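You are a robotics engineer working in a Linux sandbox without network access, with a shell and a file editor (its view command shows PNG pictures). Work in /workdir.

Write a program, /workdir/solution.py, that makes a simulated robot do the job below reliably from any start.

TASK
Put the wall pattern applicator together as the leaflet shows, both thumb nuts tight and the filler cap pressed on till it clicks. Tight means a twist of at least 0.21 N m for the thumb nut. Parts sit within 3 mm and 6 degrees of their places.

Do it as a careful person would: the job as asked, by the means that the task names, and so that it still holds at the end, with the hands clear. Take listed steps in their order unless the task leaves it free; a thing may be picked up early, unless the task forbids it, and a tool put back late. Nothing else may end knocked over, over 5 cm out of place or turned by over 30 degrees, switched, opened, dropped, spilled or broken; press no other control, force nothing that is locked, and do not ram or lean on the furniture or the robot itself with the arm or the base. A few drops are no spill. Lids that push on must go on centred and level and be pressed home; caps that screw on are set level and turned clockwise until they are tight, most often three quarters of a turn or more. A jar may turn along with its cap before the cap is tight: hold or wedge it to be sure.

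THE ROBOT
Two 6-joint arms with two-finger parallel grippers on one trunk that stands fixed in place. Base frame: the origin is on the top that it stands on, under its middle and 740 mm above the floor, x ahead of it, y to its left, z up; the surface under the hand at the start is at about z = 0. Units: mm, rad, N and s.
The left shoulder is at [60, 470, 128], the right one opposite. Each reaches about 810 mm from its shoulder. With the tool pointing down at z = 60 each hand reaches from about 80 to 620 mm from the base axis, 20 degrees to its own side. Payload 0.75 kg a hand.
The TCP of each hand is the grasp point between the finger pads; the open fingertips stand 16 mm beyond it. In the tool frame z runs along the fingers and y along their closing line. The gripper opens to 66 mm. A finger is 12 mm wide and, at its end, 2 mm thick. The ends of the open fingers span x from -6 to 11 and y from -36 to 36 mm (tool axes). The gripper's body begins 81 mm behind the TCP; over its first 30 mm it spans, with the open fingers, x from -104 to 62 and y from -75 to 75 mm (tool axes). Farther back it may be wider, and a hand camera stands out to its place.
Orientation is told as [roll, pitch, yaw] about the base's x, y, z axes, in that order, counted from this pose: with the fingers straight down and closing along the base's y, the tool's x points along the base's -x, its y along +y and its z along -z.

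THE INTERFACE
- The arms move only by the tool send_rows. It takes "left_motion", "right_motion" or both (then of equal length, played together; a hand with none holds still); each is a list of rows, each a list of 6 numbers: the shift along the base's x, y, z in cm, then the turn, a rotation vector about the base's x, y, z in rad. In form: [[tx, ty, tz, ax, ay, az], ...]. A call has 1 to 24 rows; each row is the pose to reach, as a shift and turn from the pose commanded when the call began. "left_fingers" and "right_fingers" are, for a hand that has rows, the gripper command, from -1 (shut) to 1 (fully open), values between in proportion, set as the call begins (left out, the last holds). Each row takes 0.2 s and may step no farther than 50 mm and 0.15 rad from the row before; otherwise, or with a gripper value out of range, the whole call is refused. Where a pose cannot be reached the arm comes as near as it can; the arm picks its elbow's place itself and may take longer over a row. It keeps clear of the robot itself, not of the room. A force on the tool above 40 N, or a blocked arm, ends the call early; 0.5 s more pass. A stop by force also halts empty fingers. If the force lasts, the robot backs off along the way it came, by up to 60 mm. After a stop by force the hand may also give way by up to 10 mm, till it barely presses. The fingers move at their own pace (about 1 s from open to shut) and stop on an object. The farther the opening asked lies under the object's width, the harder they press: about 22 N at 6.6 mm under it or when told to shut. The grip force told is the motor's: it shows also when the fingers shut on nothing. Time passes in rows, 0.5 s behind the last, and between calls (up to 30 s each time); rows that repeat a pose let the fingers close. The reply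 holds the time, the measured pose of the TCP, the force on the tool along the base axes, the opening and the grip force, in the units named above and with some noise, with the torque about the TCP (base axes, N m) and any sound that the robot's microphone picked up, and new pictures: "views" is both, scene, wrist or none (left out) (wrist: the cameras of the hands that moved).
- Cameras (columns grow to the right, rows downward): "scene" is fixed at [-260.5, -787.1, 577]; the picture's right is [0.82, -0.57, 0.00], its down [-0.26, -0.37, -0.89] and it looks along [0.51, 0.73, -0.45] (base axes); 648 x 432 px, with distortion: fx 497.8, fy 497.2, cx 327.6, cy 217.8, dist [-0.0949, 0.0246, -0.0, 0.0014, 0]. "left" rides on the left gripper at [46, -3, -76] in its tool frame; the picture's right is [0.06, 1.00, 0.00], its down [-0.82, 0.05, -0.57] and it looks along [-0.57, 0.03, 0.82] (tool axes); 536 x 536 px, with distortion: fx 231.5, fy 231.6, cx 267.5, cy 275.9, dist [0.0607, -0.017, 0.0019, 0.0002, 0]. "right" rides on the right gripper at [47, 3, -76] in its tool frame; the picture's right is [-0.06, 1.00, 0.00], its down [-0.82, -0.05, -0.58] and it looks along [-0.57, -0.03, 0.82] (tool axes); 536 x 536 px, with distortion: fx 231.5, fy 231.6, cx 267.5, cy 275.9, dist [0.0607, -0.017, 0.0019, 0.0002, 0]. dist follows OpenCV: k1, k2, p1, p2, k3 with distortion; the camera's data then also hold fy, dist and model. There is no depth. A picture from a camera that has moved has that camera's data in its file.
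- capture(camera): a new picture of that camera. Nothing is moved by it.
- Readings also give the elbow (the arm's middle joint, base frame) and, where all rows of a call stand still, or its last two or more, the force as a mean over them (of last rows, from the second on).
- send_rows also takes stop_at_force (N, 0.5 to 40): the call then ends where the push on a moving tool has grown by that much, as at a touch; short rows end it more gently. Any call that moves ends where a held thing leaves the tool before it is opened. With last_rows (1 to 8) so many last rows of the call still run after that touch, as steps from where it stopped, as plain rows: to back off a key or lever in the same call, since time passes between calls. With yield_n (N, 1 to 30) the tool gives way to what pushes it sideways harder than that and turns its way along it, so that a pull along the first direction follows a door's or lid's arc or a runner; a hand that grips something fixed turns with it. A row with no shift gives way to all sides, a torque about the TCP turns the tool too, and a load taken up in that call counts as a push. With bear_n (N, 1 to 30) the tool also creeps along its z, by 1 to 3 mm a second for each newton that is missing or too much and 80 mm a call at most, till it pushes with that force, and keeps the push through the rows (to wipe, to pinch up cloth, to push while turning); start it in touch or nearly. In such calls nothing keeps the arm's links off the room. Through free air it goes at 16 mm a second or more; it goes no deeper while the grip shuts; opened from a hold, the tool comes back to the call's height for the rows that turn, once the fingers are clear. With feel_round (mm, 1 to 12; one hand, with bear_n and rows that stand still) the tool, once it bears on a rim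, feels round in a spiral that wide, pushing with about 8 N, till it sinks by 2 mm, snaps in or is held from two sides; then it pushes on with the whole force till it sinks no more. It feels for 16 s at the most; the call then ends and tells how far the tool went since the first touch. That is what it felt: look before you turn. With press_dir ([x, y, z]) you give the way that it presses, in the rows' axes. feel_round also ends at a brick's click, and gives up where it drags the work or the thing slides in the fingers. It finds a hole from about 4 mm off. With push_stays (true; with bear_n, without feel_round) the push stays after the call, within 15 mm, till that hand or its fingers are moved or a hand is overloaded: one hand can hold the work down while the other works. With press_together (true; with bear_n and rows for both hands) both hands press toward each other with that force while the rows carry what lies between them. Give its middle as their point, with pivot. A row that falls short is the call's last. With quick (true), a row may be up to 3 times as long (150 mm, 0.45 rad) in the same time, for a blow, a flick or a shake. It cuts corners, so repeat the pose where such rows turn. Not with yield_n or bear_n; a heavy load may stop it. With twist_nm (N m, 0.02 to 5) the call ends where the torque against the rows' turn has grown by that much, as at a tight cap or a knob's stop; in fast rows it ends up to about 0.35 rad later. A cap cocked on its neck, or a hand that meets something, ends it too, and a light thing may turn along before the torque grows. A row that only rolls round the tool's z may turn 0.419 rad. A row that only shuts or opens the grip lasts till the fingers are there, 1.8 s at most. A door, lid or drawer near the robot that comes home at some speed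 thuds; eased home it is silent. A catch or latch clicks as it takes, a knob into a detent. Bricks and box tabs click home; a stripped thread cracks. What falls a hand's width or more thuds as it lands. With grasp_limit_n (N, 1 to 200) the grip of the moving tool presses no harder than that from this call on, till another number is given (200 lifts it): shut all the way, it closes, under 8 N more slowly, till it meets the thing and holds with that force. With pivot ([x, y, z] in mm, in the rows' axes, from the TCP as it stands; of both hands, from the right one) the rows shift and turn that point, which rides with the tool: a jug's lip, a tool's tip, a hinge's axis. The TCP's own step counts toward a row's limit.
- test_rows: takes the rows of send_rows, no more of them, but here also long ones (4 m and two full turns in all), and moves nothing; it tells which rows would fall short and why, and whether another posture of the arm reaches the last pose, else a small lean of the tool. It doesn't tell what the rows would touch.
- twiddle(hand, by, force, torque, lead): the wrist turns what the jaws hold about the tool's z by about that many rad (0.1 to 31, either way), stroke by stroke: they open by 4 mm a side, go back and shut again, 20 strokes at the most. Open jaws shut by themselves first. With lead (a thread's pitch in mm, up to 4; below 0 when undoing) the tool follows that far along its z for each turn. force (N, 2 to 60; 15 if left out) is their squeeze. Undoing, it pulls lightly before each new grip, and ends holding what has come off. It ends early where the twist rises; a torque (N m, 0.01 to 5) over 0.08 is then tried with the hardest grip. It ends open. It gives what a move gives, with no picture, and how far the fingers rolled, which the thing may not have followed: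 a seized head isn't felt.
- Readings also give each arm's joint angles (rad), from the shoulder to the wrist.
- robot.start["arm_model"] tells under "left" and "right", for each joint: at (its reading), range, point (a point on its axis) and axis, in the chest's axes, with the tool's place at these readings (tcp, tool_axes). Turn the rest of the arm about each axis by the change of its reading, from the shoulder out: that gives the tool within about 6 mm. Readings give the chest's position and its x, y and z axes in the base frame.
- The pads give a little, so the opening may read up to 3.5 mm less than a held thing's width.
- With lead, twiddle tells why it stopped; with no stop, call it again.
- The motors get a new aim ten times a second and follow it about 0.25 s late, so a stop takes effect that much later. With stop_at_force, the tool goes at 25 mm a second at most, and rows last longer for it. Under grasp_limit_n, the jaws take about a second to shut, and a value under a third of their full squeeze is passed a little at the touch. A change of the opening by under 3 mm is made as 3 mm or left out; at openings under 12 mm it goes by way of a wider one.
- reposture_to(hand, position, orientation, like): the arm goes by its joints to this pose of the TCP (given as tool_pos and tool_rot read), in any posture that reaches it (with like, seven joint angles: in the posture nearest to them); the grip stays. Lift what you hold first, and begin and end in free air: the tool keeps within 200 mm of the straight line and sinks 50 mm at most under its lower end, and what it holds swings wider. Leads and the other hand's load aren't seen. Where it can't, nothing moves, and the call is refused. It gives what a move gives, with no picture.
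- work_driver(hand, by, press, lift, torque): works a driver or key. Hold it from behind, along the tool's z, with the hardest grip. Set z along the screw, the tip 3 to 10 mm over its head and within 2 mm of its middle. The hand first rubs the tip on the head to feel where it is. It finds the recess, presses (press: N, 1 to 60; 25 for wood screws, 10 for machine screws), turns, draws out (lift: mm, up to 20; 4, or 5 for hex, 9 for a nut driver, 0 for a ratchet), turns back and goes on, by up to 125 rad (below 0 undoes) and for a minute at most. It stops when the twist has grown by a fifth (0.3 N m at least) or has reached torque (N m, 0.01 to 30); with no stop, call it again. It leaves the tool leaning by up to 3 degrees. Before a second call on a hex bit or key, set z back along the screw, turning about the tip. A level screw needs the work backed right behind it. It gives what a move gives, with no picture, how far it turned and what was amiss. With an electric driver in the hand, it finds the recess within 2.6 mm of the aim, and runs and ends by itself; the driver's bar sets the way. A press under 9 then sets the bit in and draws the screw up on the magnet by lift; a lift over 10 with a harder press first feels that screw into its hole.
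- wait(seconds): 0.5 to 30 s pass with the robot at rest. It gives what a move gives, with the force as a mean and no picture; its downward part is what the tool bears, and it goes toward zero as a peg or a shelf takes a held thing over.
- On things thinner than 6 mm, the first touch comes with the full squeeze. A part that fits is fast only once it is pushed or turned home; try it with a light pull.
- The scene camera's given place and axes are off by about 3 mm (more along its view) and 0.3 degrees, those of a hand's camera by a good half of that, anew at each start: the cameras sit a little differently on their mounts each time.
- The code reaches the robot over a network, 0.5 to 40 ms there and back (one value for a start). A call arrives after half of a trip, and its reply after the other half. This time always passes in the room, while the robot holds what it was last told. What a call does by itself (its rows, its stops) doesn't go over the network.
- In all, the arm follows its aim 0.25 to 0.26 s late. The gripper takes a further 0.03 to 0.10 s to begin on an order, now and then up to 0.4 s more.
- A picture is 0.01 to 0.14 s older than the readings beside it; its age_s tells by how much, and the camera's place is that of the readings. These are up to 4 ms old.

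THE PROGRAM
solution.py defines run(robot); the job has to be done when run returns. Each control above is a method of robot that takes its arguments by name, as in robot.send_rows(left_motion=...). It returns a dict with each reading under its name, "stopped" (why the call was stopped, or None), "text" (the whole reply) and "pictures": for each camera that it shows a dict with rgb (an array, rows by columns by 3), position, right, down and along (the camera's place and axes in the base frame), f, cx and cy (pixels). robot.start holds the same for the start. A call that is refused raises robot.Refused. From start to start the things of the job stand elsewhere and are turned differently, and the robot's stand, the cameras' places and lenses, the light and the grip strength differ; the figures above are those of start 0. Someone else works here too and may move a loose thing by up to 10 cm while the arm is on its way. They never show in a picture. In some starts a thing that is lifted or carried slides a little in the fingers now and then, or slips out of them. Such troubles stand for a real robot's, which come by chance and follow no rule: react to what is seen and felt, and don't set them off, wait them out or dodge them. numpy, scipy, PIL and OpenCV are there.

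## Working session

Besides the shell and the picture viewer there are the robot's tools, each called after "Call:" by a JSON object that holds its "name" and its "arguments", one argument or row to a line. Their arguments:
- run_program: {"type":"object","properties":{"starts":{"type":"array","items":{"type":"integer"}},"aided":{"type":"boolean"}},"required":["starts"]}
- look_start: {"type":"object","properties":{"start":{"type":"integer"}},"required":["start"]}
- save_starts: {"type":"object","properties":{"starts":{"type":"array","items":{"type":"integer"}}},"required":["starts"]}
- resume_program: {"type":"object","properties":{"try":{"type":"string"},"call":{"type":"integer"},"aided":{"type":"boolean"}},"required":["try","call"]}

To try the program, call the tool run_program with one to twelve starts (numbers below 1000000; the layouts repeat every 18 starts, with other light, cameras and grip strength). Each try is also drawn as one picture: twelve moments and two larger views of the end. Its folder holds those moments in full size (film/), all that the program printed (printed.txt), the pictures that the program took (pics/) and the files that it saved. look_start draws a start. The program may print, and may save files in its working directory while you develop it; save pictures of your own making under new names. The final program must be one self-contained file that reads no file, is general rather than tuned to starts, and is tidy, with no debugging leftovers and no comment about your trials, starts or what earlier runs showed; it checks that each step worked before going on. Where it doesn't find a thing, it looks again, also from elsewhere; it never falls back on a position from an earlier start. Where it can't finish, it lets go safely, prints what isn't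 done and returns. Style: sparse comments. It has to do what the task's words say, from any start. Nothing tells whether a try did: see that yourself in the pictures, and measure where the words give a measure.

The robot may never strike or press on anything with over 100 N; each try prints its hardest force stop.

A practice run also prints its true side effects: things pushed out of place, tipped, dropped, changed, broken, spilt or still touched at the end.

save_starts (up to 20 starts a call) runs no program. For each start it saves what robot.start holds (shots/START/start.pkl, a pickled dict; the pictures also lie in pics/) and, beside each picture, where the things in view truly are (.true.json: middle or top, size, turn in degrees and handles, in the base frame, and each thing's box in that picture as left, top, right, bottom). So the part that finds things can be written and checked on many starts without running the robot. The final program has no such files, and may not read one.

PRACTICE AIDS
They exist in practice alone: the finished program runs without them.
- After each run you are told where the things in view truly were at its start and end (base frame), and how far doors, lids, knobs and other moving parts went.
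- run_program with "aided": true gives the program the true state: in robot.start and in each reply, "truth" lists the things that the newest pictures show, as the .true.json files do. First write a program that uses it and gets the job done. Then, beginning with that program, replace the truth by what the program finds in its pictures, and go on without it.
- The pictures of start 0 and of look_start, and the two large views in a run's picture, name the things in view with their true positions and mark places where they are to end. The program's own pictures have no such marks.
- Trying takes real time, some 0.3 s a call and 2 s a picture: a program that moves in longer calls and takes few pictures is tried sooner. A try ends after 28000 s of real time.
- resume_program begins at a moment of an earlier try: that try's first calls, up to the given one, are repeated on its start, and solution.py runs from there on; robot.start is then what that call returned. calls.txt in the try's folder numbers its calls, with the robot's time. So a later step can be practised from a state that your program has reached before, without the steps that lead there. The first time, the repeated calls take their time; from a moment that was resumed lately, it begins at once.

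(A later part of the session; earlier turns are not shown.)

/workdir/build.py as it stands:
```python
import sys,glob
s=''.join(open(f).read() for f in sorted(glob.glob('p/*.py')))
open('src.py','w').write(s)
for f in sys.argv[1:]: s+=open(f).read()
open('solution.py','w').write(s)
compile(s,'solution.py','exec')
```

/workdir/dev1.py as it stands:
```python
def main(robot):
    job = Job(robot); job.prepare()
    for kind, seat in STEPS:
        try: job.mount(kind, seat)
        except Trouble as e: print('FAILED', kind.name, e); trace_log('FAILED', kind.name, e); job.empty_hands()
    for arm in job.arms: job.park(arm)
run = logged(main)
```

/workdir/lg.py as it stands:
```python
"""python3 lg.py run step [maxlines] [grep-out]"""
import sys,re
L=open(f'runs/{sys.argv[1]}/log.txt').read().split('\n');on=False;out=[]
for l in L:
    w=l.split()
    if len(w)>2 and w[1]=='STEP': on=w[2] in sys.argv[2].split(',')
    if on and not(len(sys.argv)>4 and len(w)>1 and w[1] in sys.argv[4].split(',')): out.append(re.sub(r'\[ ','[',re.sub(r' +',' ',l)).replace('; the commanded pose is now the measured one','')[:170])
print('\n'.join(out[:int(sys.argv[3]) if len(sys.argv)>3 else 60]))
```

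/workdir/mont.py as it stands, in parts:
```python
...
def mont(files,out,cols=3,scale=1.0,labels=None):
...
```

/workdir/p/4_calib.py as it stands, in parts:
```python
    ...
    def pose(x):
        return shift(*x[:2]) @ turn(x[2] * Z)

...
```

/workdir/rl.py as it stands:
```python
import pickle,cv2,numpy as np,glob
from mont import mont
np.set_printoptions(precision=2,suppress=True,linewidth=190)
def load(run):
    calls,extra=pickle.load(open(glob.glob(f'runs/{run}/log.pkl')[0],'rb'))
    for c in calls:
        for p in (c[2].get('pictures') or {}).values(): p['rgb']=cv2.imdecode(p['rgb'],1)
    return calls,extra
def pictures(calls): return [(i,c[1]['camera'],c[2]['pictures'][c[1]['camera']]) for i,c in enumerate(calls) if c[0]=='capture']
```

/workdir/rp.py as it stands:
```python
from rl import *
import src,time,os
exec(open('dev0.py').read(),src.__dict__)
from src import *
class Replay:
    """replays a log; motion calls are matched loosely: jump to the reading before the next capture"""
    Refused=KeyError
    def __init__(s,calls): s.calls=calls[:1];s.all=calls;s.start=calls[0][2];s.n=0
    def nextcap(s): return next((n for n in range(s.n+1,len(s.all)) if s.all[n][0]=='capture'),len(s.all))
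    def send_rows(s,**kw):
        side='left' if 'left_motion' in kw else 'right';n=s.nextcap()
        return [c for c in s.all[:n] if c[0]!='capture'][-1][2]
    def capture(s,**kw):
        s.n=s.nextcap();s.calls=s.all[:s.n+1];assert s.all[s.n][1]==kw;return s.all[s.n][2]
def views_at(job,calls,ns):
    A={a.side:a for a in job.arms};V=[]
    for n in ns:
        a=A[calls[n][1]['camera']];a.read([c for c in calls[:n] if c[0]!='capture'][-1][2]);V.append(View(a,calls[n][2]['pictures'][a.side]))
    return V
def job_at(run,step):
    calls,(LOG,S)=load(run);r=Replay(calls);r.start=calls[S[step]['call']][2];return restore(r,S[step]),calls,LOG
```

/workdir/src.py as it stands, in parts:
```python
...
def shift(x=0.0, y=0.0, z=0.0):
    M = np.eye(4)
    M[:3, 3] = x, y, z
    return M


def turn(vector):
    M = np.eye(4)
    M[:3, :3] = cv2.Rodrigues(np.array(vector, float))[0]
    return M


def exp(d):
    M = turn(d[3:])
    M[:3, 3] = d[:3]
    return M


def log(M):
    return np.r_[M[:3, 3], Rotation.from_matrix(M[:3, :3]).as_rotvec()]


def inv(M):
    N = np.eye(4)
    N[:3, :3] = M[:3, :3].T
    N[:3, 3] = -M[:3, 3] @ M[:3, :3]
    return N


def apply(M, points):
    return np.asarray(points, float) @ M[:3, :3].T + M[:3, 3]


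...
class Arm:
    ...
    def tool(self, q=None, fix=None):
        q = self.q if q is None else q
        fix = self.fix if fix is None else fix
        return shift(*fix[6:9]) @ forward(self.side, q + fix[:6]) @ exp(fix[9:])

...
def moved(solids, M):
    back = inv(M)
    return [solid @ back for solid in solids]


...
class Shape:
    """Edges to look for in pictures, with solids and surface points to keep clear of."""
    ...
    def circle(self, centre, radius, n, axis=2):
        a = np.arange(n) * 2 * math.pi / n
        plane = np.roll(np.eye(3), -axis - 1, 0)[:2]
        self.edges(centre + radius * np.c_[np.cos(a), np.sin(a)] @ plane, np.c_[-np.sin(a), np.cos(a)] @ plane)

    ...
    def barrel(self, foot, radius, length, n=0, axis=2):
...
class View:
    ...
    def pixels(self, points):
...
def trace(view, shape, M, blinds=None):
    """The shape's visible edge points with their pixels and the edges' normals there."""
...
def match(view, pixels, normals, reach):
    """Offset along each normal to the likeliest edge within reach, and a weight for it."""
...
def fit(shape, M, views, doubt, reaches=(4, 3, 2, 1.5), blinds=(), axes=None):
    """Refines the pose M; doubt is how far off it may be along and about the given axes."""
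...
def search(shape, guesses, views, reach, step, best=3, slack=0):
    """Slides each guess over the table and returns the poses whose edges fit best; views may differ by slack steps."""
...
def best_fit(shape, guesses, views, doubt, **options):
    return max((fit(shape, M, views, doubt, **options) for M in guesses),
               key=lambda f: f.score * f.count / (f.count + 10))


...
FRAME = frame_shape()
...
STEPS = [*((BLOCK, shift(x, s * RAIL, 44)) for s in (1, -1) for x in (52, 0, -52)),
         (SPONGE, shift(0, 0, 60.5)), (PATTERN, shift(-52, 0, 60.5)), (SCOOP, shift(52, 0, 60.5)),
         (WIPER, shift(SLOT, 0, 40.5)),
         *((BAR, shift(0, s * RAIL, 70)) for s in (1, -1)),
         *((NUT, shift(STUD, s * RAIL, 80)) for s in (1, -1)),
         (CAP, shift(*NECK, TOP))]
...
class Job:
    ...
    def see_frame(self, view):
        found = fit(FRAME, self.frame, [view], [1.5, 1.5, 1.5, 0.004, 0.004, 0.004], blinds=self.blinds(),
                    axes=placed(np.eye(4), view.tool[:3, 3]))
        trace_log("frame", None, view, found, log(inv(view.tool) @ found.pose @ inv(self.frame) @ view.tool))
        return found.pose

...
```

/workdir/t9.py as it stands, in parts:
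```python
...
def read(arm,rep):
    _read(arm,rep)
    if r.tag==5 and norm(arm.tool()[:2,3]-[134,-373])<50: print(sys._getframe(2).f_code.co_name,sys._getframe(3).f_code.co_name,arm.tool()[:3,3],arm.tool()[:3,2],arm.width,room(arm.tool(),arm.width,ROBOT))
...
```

View /workdir/v/a.png

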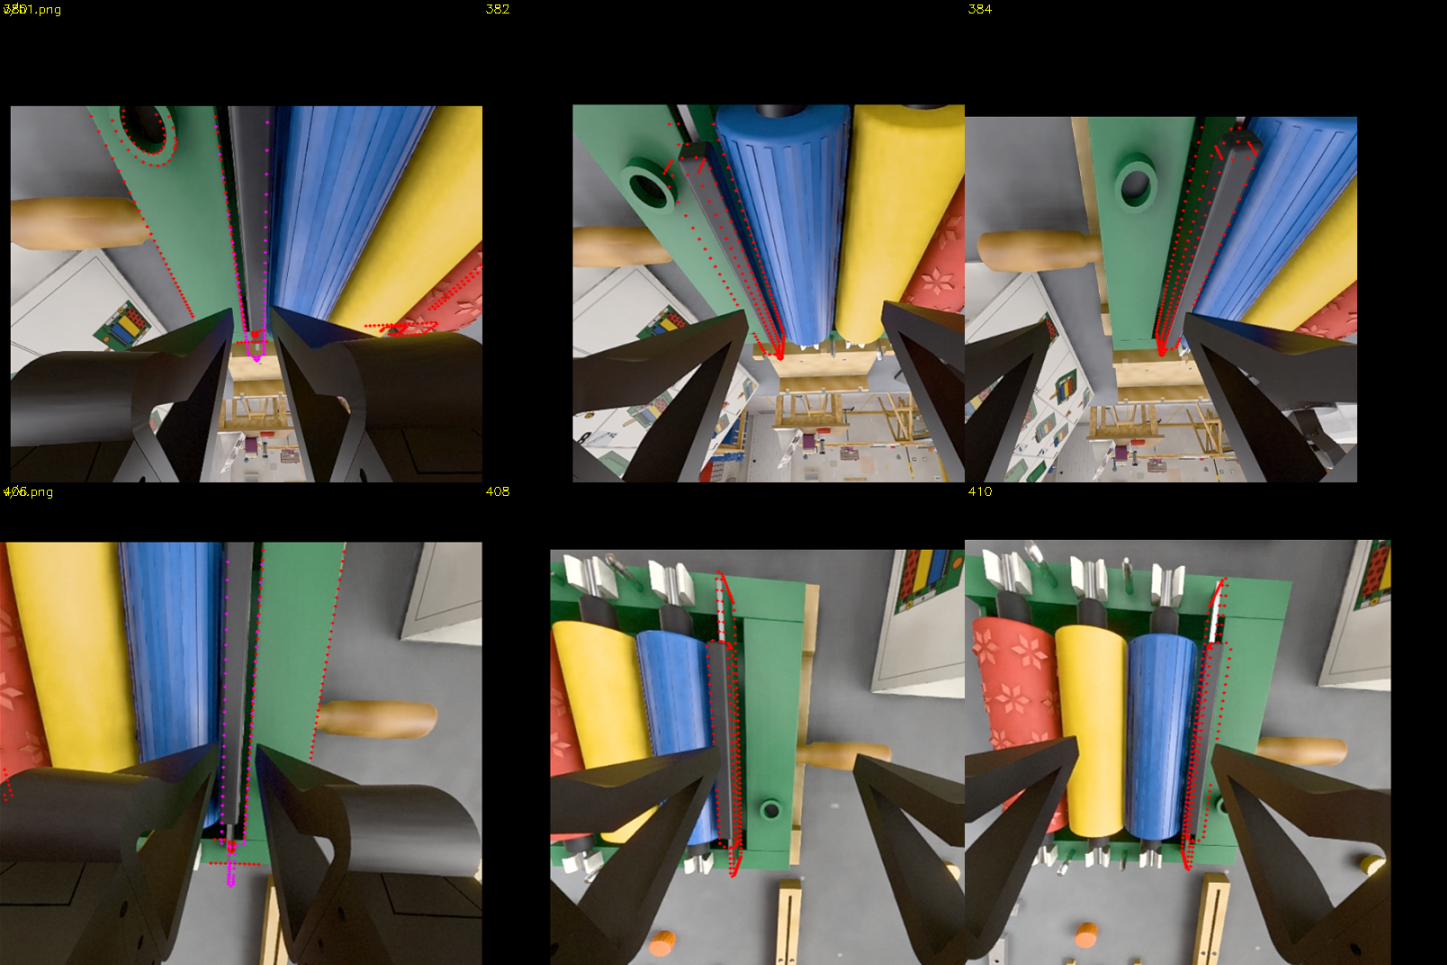

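```bash
cd /workdir && python3 build.py dev0.py dev1.py && cat > m12.py <<'EOF'
from rp import *
import re
ims=[]
for run in '027_start198 027_start205 027_start206 027_start207 027_start210 027_start212'.split():
    ns=[int(l.split()[0]) for l in open(f'runs/{run}/log.txt') if 'seen wiper' in l][:3]
    job,calls,LOG=job_at(run,9);V=views_at(job,calls,ns);part=job.parts[9]
    blinds=moved(FRAME.solids,job.frame)+job.blinds(part)
    goal=job.see_frame(V[0])@STEPS[9][1]
    for k in range(1,len(V)+1):
        G=[shift(z=z)@goal@shift(z=8)@turn(a*Y)@shift(z=-8) for z in (0,3,6,9) for a in (-.07,0,.07)]
        f=best_fit(part.shape,G,V[:k],[.6,.6,4,.03,.03,.02],blinds=blinds)
        print(run,k,'%.2f/%d'%(f.score,f.count),log(inv(goal)@f.pose)*[1,1,1,57,57,57])
    if run[-3:] in('205','212'):
      for v in V[1:]:
        im=cv2.resize((255*(v.rgb[:330,:,::-1]/255)**.6).astype('u1'),None,fx=1.4,fy=1.4)
        for p in trace(v,part.shape,f.pose,blinds)[1]: cv2.circle(im,tuple((p*1.4).round().astype(int)),1,(0,0,255),-1)
        ims.append(im)
mont(ims,'v/a.png',2)
EOF
python3 m12.py 2>&1 | tail -30
```

```text
027_start198 1 0.84/87 [ 0.56  0.01 -0.24 -0.41 -4.5  -0.04]
027_start198 2 0.58/213 [ 0.62 -1.06  0.28  0.44 -4.59 -0.05]
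027_start198 3 0.59/357 [ 0.41 -0.37  2.83  0.08 -4.62  0.01]
027_start205 1 0.85/111 [ 0.07  0.24 -1.22  0.13 -3.71 -0.11]
027_start205 2 0.65/281 [-0.06  0.67  1.72  0.23 -3.66 -0.13]
027_start205 3 0.67/460 [ 0.19  1.03  0.19 -0.2  -4.61  0.03]
027_start206 1 0.86/93 [-0.26  0.16  0.02 -0.1  -0.62  0.07]
027_start206 2 0.80/263 [-1.21  0.66  0.81 -0.1   0.55  0.01]
027_start207 1 0.55/120 [-0.05 -0.    1.09 -0.16 -5.57 -0.22]
027_start207 2 0.35/281 [ 0.05 -0.12 -0.66  0.34 -5.51 -0.19]
027_start207 3 0.31/449 [ 0.34 -0.16 -0.78 -0.63 -5.91 -0.29]
027_start210 1 0.83/96 [-0.11  0.02 -3.27  0.59  2.97 -0.24]
027_start210 2 0.55/221 [ 0.12 -1.05 -1.97 -0.18  2.75 -0.14]
027_start212 1 0.86/98 [ 0.23  0.06 -0.33 -0.26 -3.97 -0.02]
027_start212 2 0.68/224 [ 0.28 -0.75  0.21  0.2  -4.   -0.02]
027_start212 3 0.60/372 [ 0.15 -1.13  0.64 -0.15 -3.97 -0.08]
```

View /workdir/v/a.png

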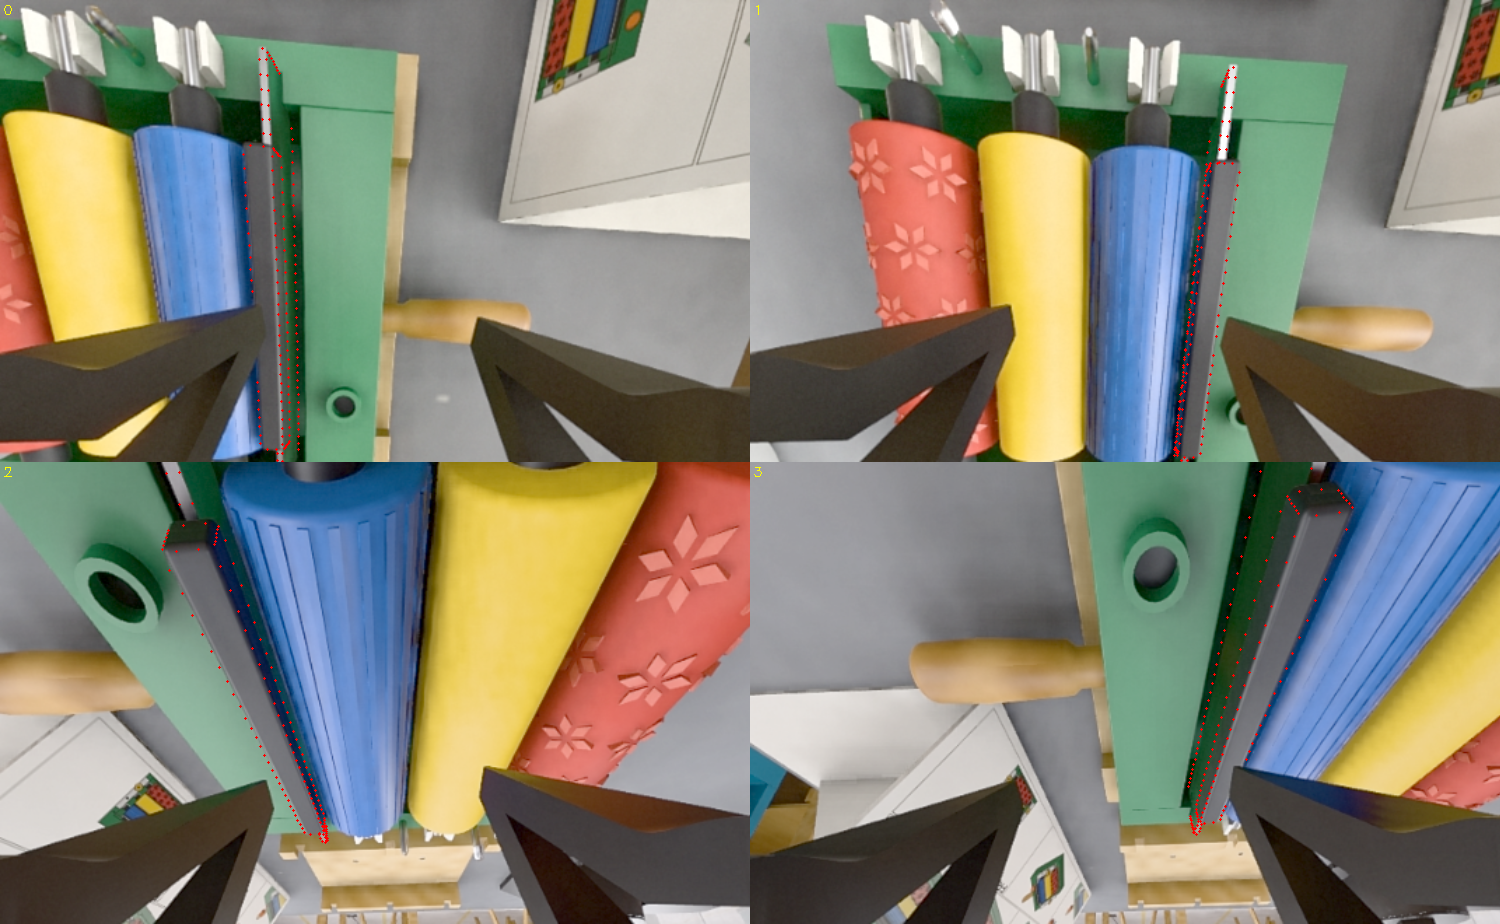

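```bash
cd /workdir && python3 lg.py 027_start207 8 24; python3 lg.py 027_start207 7 24 | tail -12;  python3 sh.py 027_start207 320 323 336 340 -r 268 -c 2 -s 600
```

```text
293 STEP 8 scoop roller t 594.80
293 plan scoop roller True left [-0.45 -0.45 -0.77] 0.91 [312.34 -71.05 60.5 ] [0. 0. 1.]
297 pick scoop roller score 0.60/174 [1.58 -12.71 3.36 0.26 0. 1.34]
297 last 0.80 59 [207.06 236.07 43.3 ] scoop roller [210.0, 225.0, 40.0] yaw -90.0 tilt 9
297 plan scoop roller True left [-0.45 -0.45 -0.77] 0.91 [312.34 -71.05 60.5 ] [0. 0. 1.]
305 gripped 49.00 32.40 [0.61 -0.06 1.41 0. 0. 0. ] [0.8 -0.3 4. ]
308 slide? scoop roller score 0.84/63 [0.02 0.06 -1.46 0. -0.42 -0.11]
308 load scoop roller score 0.84/63 [0.02 0.06 -1.46 0. -0.42 -0.11]
308 frame score 0.88/40 [-0.28 0.06 -0.41 0.1 0.14 0.18]
314 aligned [-0.01 -0.35 0.58] [-0.2 0.02 0.06]
315 entered [0.39 1.44 13.72 0.41 0.18 -0.22] [1.4 0.1 4.2]
316 entered [0.28 1.67 11.83 0.66 0.35 -0.45] [2.3 0. 3.9]
322 aligned [0.05 0.49 0.66] [0.12 0.37 0.01]
323 entered [-0.2 0.48 12.96 0.56 0.7 -0.04] [1.5 -0.7 0.8]
324 entered [-0.42 0.83 12.47 0.84 0.77 -0.04] [1.3 -0.5 1.5]
327 aligned [0.5 -0.18 0.89] [-0.09 0.05 0.06]
328 entered [-0.49 0.92 12.23 0.37 0.12 -0.3 ] [0.6 1. 2.8]
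329 entered [-0.62 1.77 11.23 0.68 0.3 -0.36] [0.6 1. 3.7]
330 felt [-1.93 7.56 -0.59 0.82 -0.23 0.34] [-0.5 -0.4 -2. ] ['the left tool went since the first touch: [1.4, -5.8, -11.9]', 'stopped in row 2 (left hand): it sank and b
330 entered [-1.93 7.56 -0.59 0.82 -0.23 0.34] [-0.5 -0.4 -2. ]
331 sunk [-0.75 6.52 -0.55 0.71 -0.48 0.07] [-2.6 3.3 -2. ]
332 rubbed [1.61 5.29 -0.44 1.16 0.49 -0.14] [-1.2 -1.8 -1.1]
336 frame score 0.91/69 [0.01 0.08 0.78 0.1 0.02 0.12]
336 seen scoop roller score 0.75/56 [-0.59 0.05 11.8 1.65 -0.01 0.3 ]
269 plan pattern roller True left [0.01 0.34 -0.94] 0.24 [208.34 -70.77 60.5 ] [0. 0. 1.]
276 gripped 48.60 32.50 [-1.35 -0.98 0.13 -0. -0. -0.01] [1.6 -2. 0.8]
279 slide? pattern roller score 0.67/51 [-0.03 0.05 1.01 0.01 -2.89 -0.19]
279 load pattern roller score 0.67/51 [-0.03 0.05 1.01 0.01 -2.89 -0.19]
279 frame score 0.83/156 [-0.16 0.6 -0.55 0.07 -0.06 0.02]
286 aligned [0.05 0.01 0.83] [-0.09 0.04 0.05]
287 entered [0.15 0.16 9.73 0.03 0.05 0.06] [0.2 -1.4 -1.1]
288 sunk [0.14 0.13 3.82 0.2 0.06 0.19] [-0.3 -2.4 -0.7]
289 rubbed [0.87 -0.26 0.99 0.32 -0.16 -0.03] [-0.4 7.1 -0.1]
293 frame score 0.82/205 [0.49 -0. -0.33 -0.01 0.02 0.22]
293 seen pattern roller score 0.68/68 [0.56 -0.21 1.2 -0.6 0. 0.23]
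293 truth pattern roller [213.0, -70.0, 61.0] yaw -90.0 tilt 9
```

View /workdir/v/a.png

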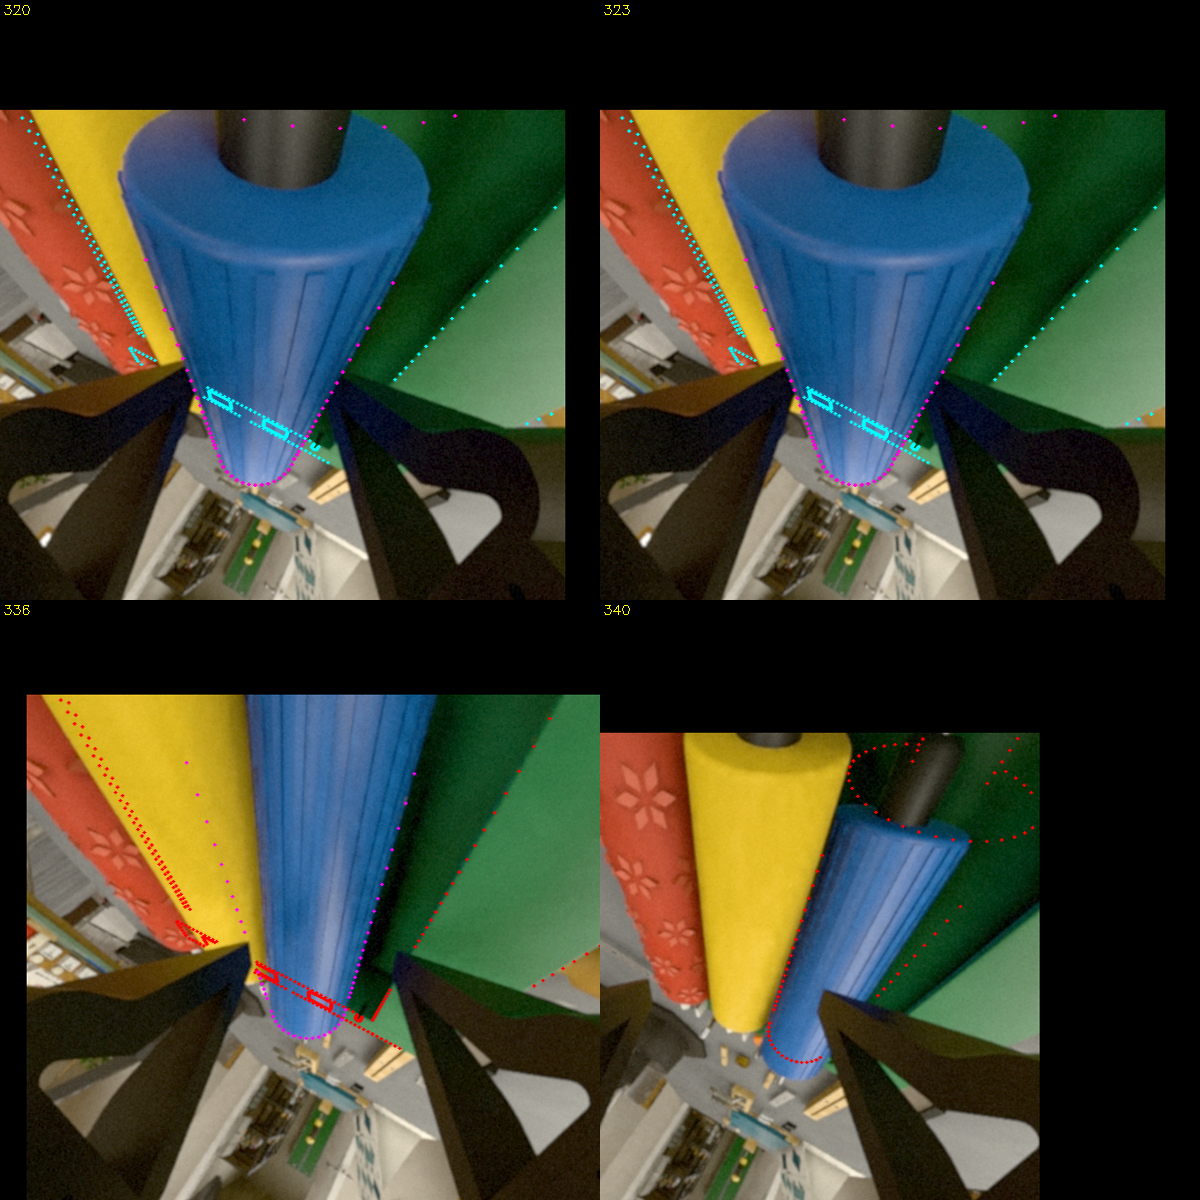

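```bash
cd /workdir && python3 - <<'EOF'
import glob,re,numpy as np
np.set_printoptions(precision=1,suppress=True)
for p in sorted(glob.glob('runs/02[47]_*/log.txt')):
    L=open(p).read().split('\n');out=[]
    for i,l in enumerate(L):
        m=re.match(r'(\d+) pick (\w+) roller score (\S+) \[(.*)\]',l)
        if m:
            d=np.array(m[4].split(),float);m2=re.match(r'\d+ last (\S+) \d+ \[(.*?)\] \w+ roller \[(.*?)\]',L[i+1])
            tz=re.search(r'left|right',L[i-1]);tool=re.search(r'\[(.*?)\]',L[i-1])[1].split()
            if m2: e=np.array(m2[2].split(),float)-np.array(m2[3].split(','),float);out.append('%s %s:%s d%.1f e%.1f t%.1f'%(m[1],m[2][:2],m[3][:4],d[1],e[1],float(tool[1])))
    print(p[5:17],' | '.join(out))
EOF
python3 sh.py 027_start207 295 297 -r 268 -c 2 -s 600
```

```text
024_start0/l 
024_start1/l 
024_start16/ 
024_start3/l 
024_start5/l 
024_start9/l 
027_start198 312 sp:0.78 d0.1 e-3.6 t0.0 | 338 pa:0.69 d3.6 e-3.5 t0.3 | 364 sc:0.60 d0.1 e-3.4 t-0.3
027_start200 
027_start205 230 sp:0.75 d0.1 e-1.7 t0.0 | 256 pa:0.72 d0.6 e-1.2 t0.3 | 282 sc:0.66 d-5.2 e3.6 t-0.3
027_start206 316 sp:0.78 d-0.3 e1.0 t0.0 | 343 pa:0.70 d0.1 e0.4 t0.3 | 368 sc:0.63 d0.8 e-0.5 t-0.3
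027_start207 242 sp:0.74 d-3.4 e3.2 t-0.0 | 269 pa:0.63 d0.7 e-0.9 t0.3 | 297 sc:0.60 d-12.7 e11.1 t-0.5
027_start210 308 sp:0.74 d-2.1 e3.6 t0.0 | 332 pa:0.72 d-1.5 e0.9 t0.3 | 358 sc:0.61 d0.4 e-0.7 t-0.3
027_start212 277 sp:0.75 d-0.5 e-3.4 t-0.0 | 305 pa:0.65 d-2.1 e-3.0 t0.3 | 330 sc:0.58 d0.4 e-3.3 t-0.3
027_start214 
```

View /workdir/v/a.png

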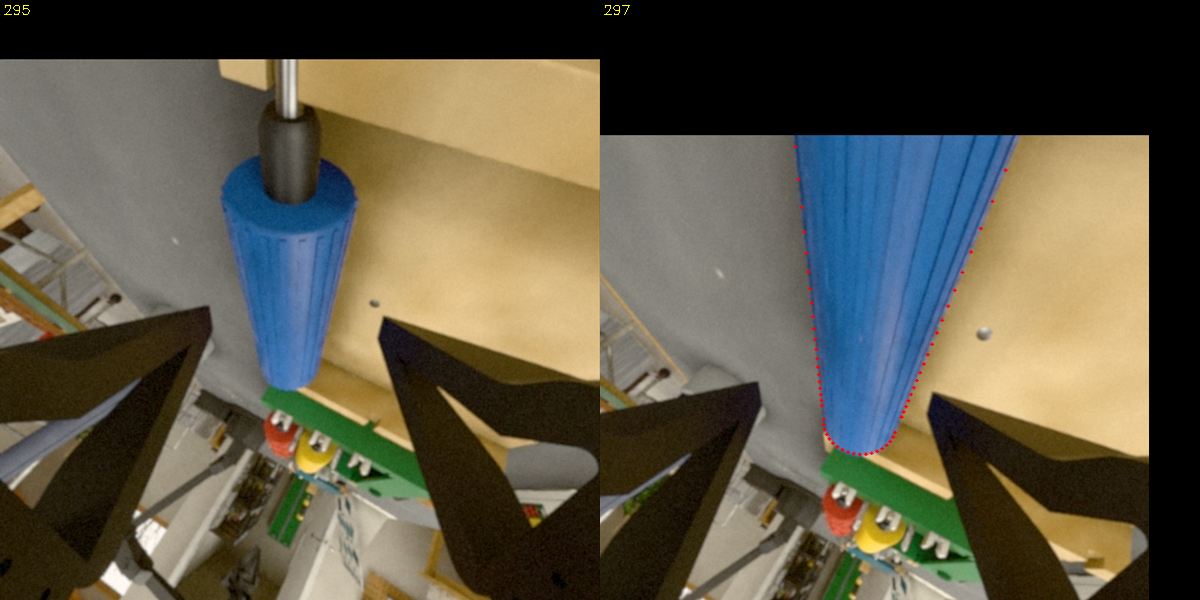

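```bash
cd /workdir && cat > m13.py <<'EOF'
from rp import *
import re
ims=[]
for run,step in ('027_start207',8),('027_start205',8),('027_start207',6):
    job,calls,LOG=job_at(run,step);part=job.parts[step]
    n=[e[0] for e in LOG if e[1]=='pick' and e[2]==part.kind.name][0]
    ns=[k for k in range(n+1) if calls[k][0]=='capture'][-2:];V=views_at(job,calls,ns)
    blinds=job.blinds(part);F=[]
    for y in range(-16,17,4):
        M=search(part.shape,[part.pose@shift(0,y,z) for z in (-6,-3,0,3,6)],V,2,1,1)[0]
        f=fit(part.shape,M,V,[4,4,4,.005,.005,.2],(4,3,2,1.5),blinds,shift(*apply(M,part.shape.middle)));F.append(f)
        print(run,y,'%.2f/%d'%(f.score,f.count),f.pose[:3,3],[round(fit(part.shape,f.pose,[v],[1,1,1,.01,.01,.01],(2,1.5),blinds).score,2) for v in V])
    f=F[4]
    for v in V:
        im=cv2.resize((255*(v.rgb[:380,68:468,::-1]/255)**.6).astype('u1'),None,fx=1.3,fy=1.3)
        for p in trace(v,part.shape,f.pose,blinds)[1]: cv2.circle(im,tuple(((p-[68,0])*1.3).round().astype(int)),1,(0,0,255),-1)
        ims.append(im)
mont(ims[::2]+ims[1::2],'v/a.png',3)
EOF
python3 m13.py 2>&1 | tail -30
```

```text
027_start207 -16 0.59/174 [207.08 235.89  43.33] [np.float64(0.52), np.float64(0.78)]
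027_start207 -12 0.60/174 [207.03 235.69  43.24] [np.float64(0.56), np.float64(0.86)]
027_start207 -8 0.58/186 [206.79 229.86  42.42] [np.float64(0.57), np.float64(0.86)]
027_start207 -4 0.56/188 [206.72 227.34  42.06] [np.float64(0.61), np.float64(0.78)]
027_start207 0 0.52/190 [206.64 224.22  41.74] [np.float64(0.59), np.float64(0.63)]
027_start207 4 0.38/192 [206.2  222.51  39.18] [np.float64(0.35), np.float64(0.63)]
027_start207 8 0.33/207 [205.8  217.5   37.33] [np.float64(0.36), np.float64(0.4)]
027_start207 12 0.43/230 [206.8  209.29  42.75] [np.float64(0.43), np.float64(0.47)]
027_start207 16 0.39/235 [206.89 207.34  43.  ] [np.float64(0.47), np.float64(0.46)]
027_start205 -16 0.59/219 [213.76 430.92  44.06] [np.float64(0.55), np.float64(0.79)]
027_start205 -12 0.59/218 [213.68 430.46  43.79] [np.float64(0.59), np.float64(0.79)]
027_start205 -8 0.62/218 [213.27 428.63  42.63] [np.float64(0.58), np.float64(0.76)]
027_start205 -4 0.54/230 [211.77 423.88  39.5 ] [np.float64(0.53), np.float64(0.66)]
027_start205 0 0.56/231 [211.78 423.76  39.5 ] [np.float64(0.62), np.float64(0.66)]
027_start205 4 0.56/232 [211.69 423.52  38.59] [np.float64(0.6), np.float64(0.67)]
027_start205 8 0.52/246 [211.43 419.67  35.69] [np.float64(0.44), np.float64(0.65)]
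027_start205 12 0.45/247 [213.87 410.85  44.52] [np.float64(0.5), np.float64(0.57)]
027_start205 16 0.51/251 [213.85 407.8   44.42] [np.float64(0.49), np.float64(0.56)]
027_start207 -16 0.48/202 [386.4  239.35  41.06] [np.float64(0.37), np.float64(0.68)]
027_start207 -12 0.72/200 [386.37 228.43  41.26] [np.float64(0.63), np.float64(0.97)]
027_start207 -8 0.73/200 [386.37 228.26  41.21] [np.float64(0.63), np.float64(0.97)]
027_start207 -4 0.75/200 [386.37 228.17  41.16] [np.float64(0.63), np.float64(0.97)]
027_start207 0 0.70/201 [386.34 225.17  40.47] [np.float64(0.66), np.float64(0.97)]
027_start207 4 0.69/201 [386.33 225.17  40.45] [np.float64(0.66), np.float64(0.93)]
027_start207 8 0.59/200 [386.34 219.01  41.1 ] [np.float64(0.52), np.float64(0.73)]
027_start207 12 0.60/202 [386.33 217.93  41.19] [np.float64(0.59), np.float64(0.71)]
027_start207 16 0.45/241 [386.31 211.34  41.13] [np.float64(0.42), np.float64(0.5)]
```

View /workdir/v/a.png

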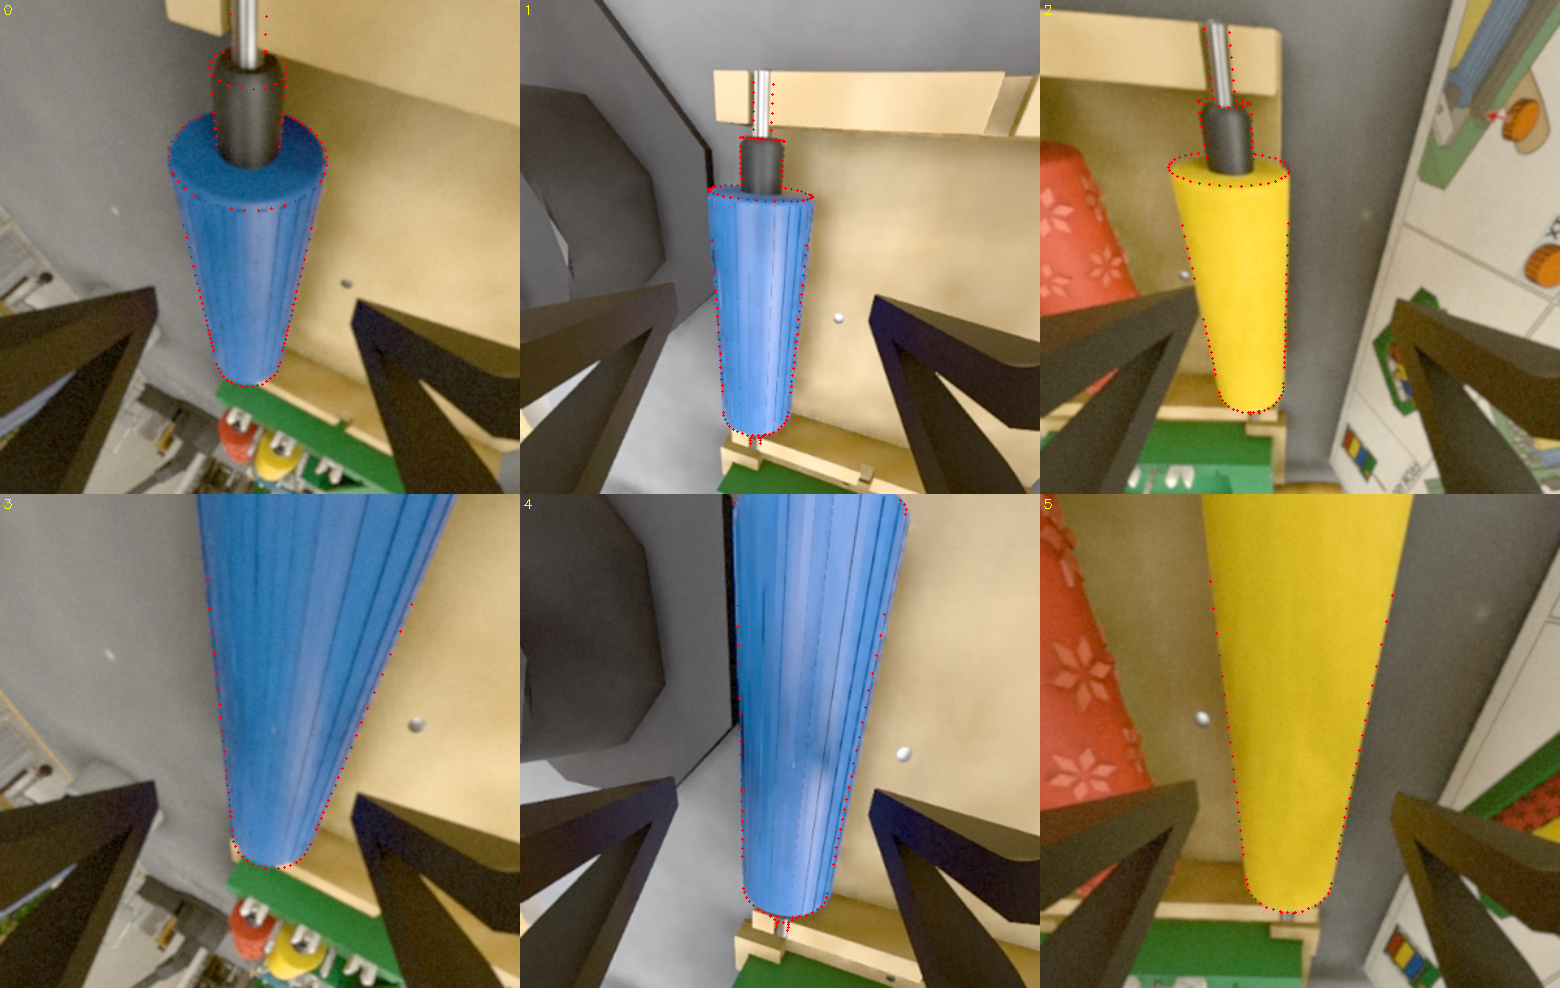

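```bash
cd /workdir && cat > m14.py <<'EOF'
from rp import *
import re
D=[]
for run in '027_start198 027_start205 027_start206 027_start207 027_start210 027_start212 024_start0 024_start1 024_start3 024_start5 024_start9 024_start16'.split():
  for step in 6,7,8:
    try: job,calls,LOG=job_at(run,step)
    except Exception as e: print(run,step,e);continue
    part=job.parts[step]
    ns=[e[0] for e in LOG if e[1]=='pick' and e[2]==part.kind.name]
    if not ns: continue
    ns=[k for k in range(ns[0]+1) if calls[k][0]=='capture'][-2:]
    T=[t for c in calls[:ns[1]+1] for t in c[2].get('truth',[]) if t['name']==part.kind.name][-1]
    e=[e for e in LOG if e[1]=='load' and e[2]==part.kind.name][0]
    V=views_at(job,calls,ns+[e[0]])
    for v in V: v.image=None;v.arm.robot=None
    D.append((run,step,part.pose,job.blinds(part),V,T['centre'],e[7],job.frame))
pickle.dump(D,open('v/rollers.pkl','wb'));print(len(D))
EOF
python3 m14.py 2>&1 | tail -5; cat > m15.py <<'EOF'
from rp import *
D=pickle.load(open('v/rollers.pkl','rb'));ims=[]
for run,step,pose,blinds,V,T,lp,fr in D:
    if run in('027_start205','024_start5'):
        v=V[0];c=min((v.pixels(apply(pose,(0,s*85,0))) for s in (-1,1)),key=lambda p:p[1]).astype(int)
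        ims.append(cv2.resize((255*(v.rgb[max(0,c[1]-70):max(0,c[1]-70)+130,c[0]-65:c[0]+65,::-1]/255)**.6).astype('u1'),None,fx=3.6,fy=3.6,interpolation=cv2.INTER_CUBIC))
mont(ims,'v/a.png',3)
EOF
python3 m15.py
```

```text
36
```

View /workdir/v/a.png

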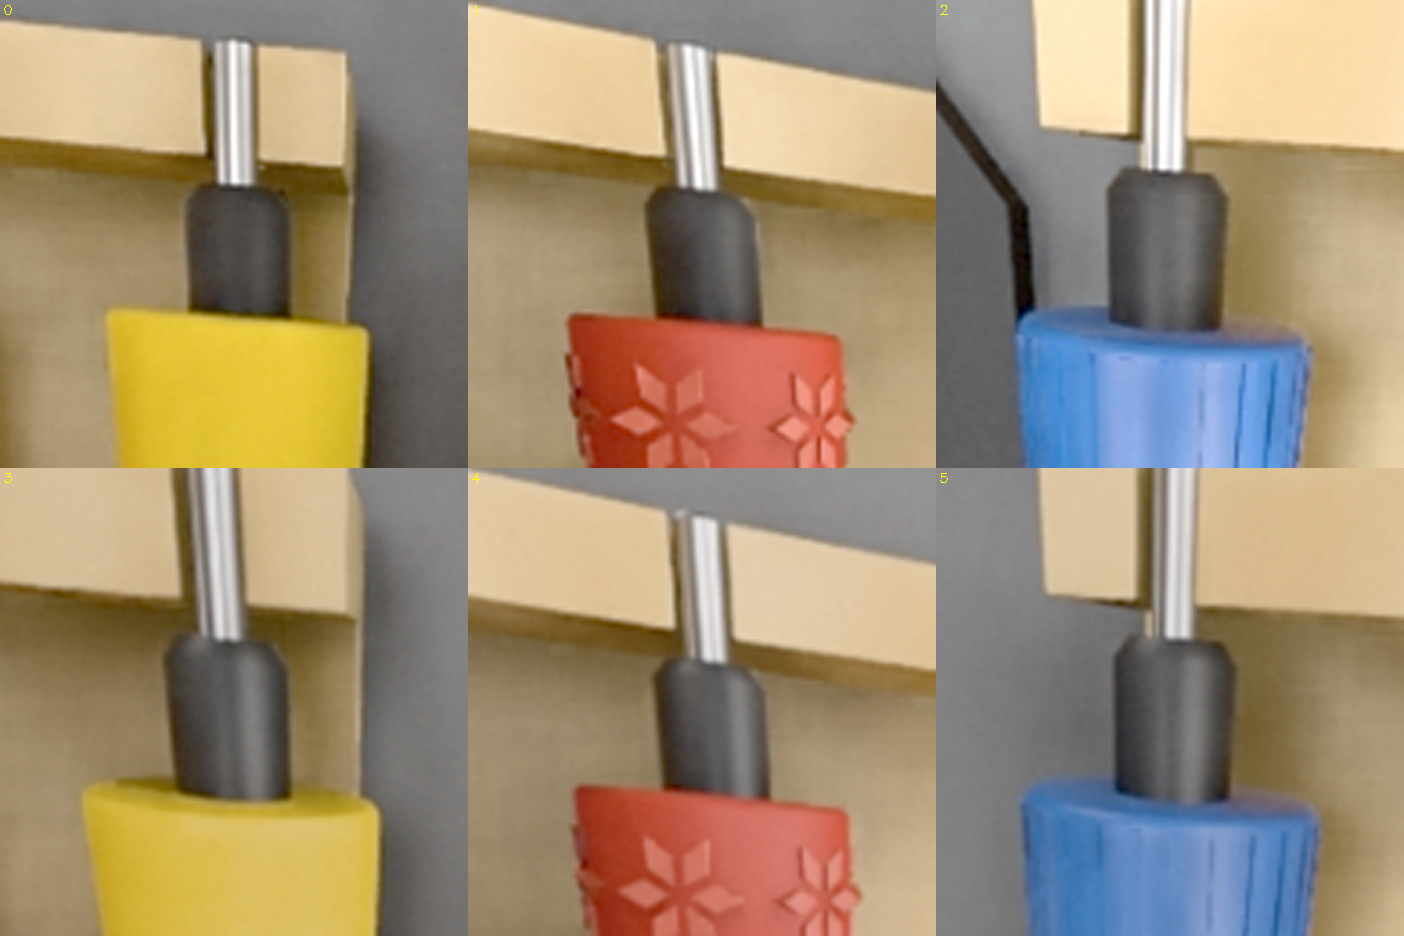

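```bash
cd /workdir && cat > m16.py <<'EOF'
from rp import *
import sys
D=pickle.load(open('v/rollers.pkl','rb'))
for d in D:
    for v in d[4]: v.image=cv2.GaussianBlur(v.rgb.astype(np.float32),(0,0),.6)
def mk(P):
    R,Le,Re,Rc,Lc,Rce,Ra=P;shape=Shape(4)
    shape.barrel((0,-Le,0),R,2*Le,20,axis=1)
    for s in -1,1:
        shape.circle((0,s*Le,0),Re,40,axis=1)
        shape.barrel((0,s*83-8,0),Rc,16,8,axis=1)
        shape.circle((0,s*75,0),Rc,16,axis=1)
        shape.circle((0,s*Lc,0),Rce,16,axis=1)
        shape.barrel((0,s*105.5-10.5,0),Ra,21,4,axis=1)
    shape.solids[0]=Shape(1);shape.solids[0].barrel((0,-Le,0),min(R,Re),2*Le,axis=1);shape.solids[0]=shape.solids[0].solids[0]
    return shape
step=int(sys.argv[1]);E=[d for d in D if d[1]==step]
P=np.array([25,74.5,24.7,9.9,95,7,4.])
sh=mk(P);S=[]
for run,_,pose,blinds,V,T,lp,fr in E:
    v=V[0];G=search(sh,[pose@shift(0,0,z) for z in (-6,-3,0,3,6)],[v],5,1,3)
    f=best_fit(sh,G,[v],[4,4,4,.02,.02,.2],blinds=blinds);S.append([v,f.pose,blinds])
def ev(P,keep=False):
    sh=mk(P);t=0;c=0
    for s in S:
        f=fit(sh,s[1],[s[0]],[3,3,3,.02,.02,.1],(2,1.5),s[2])
        if keep: s[1]=f.pose
        p,px,nn=trace(s[0],sh,f.pose,s[2]);o,w=match(s[0],px,nn,1.5);t+=((w>0)*np.exp(-(o/.5)**2)).mean();c+=f.score
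    return t/len(S),c/len(S)
best=ev(P,True);print(best)
for it in range(3):
    for i in range(7):
        for d in (.6,-.6,.25,-.25):
            Q=P.copy();Q[i]+=d;e=ev(Q)
            if e[0]>best[0]: P,best=Q,ev(Q,True)
    print(step,P,best)
EOF
(echo 6;echo 7;echo 8) | OMP_NUM_THREADS=1 xargs -P2 -n1 python3 m16.py 2>&1 | tail -14
```

```text
(np.float64(0.5574493599622621), np.float64(0.7787561412560876))
6 [25.35 73.65 24.95  9.9  95.25  6.15  3.75] (np.float64(0.7060326914552583), np.float64(0.8449861092571881))
6 [25.35 73.65 24.95  9.9  95.25  5.9   3.75] (np.float64(0.7065400978363287), np.float64(0.8407126947950672))
6 [25.35 73.65 24.95  9.9  95.25  5.9   3.75] (np.float64(0.7065400978363287), np.float64(0.8407126947950672))
(np.float64(0.5070028270093865), np.float64(0.6998866721584195))
7 [25.35 74.85 24.95  9.9  94.75  6.15  4.85] (np.float64(0.6018389216166747), np.float64(0.7645335284043261))
7 [25.35 74.85 24.95  9.9  94.5   5.55  5.1 ] (np.float64(0.6169658026863197), np.float64(0.7755920600376448))
7 [25.35 74.85 24.95  9.9  94.75  4.95  5.1 ] (np.float64(0.6290923051091765), np.float64(0.7897276761391064))
(np.float64(0.4759519246824748), np.float64(0.6681643477453615))
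8 [25.85 73.65 25.3   9.9  95.    6.75  3.4 ] (np.float64(0.6281383187640629), np.float64(0.799246758270549))
8 [25.85 73.65 25.05  9.9  95.    6.15  3.4 ] (np.float64(0.6288894715105502), np.float64(0.7956983132586658))
8 [25.85 73.65 25.05  9.9  95.    6.15  3.4 ] (np.float64(0.6288894715105502), np.float64(0.7956983132586658))
```

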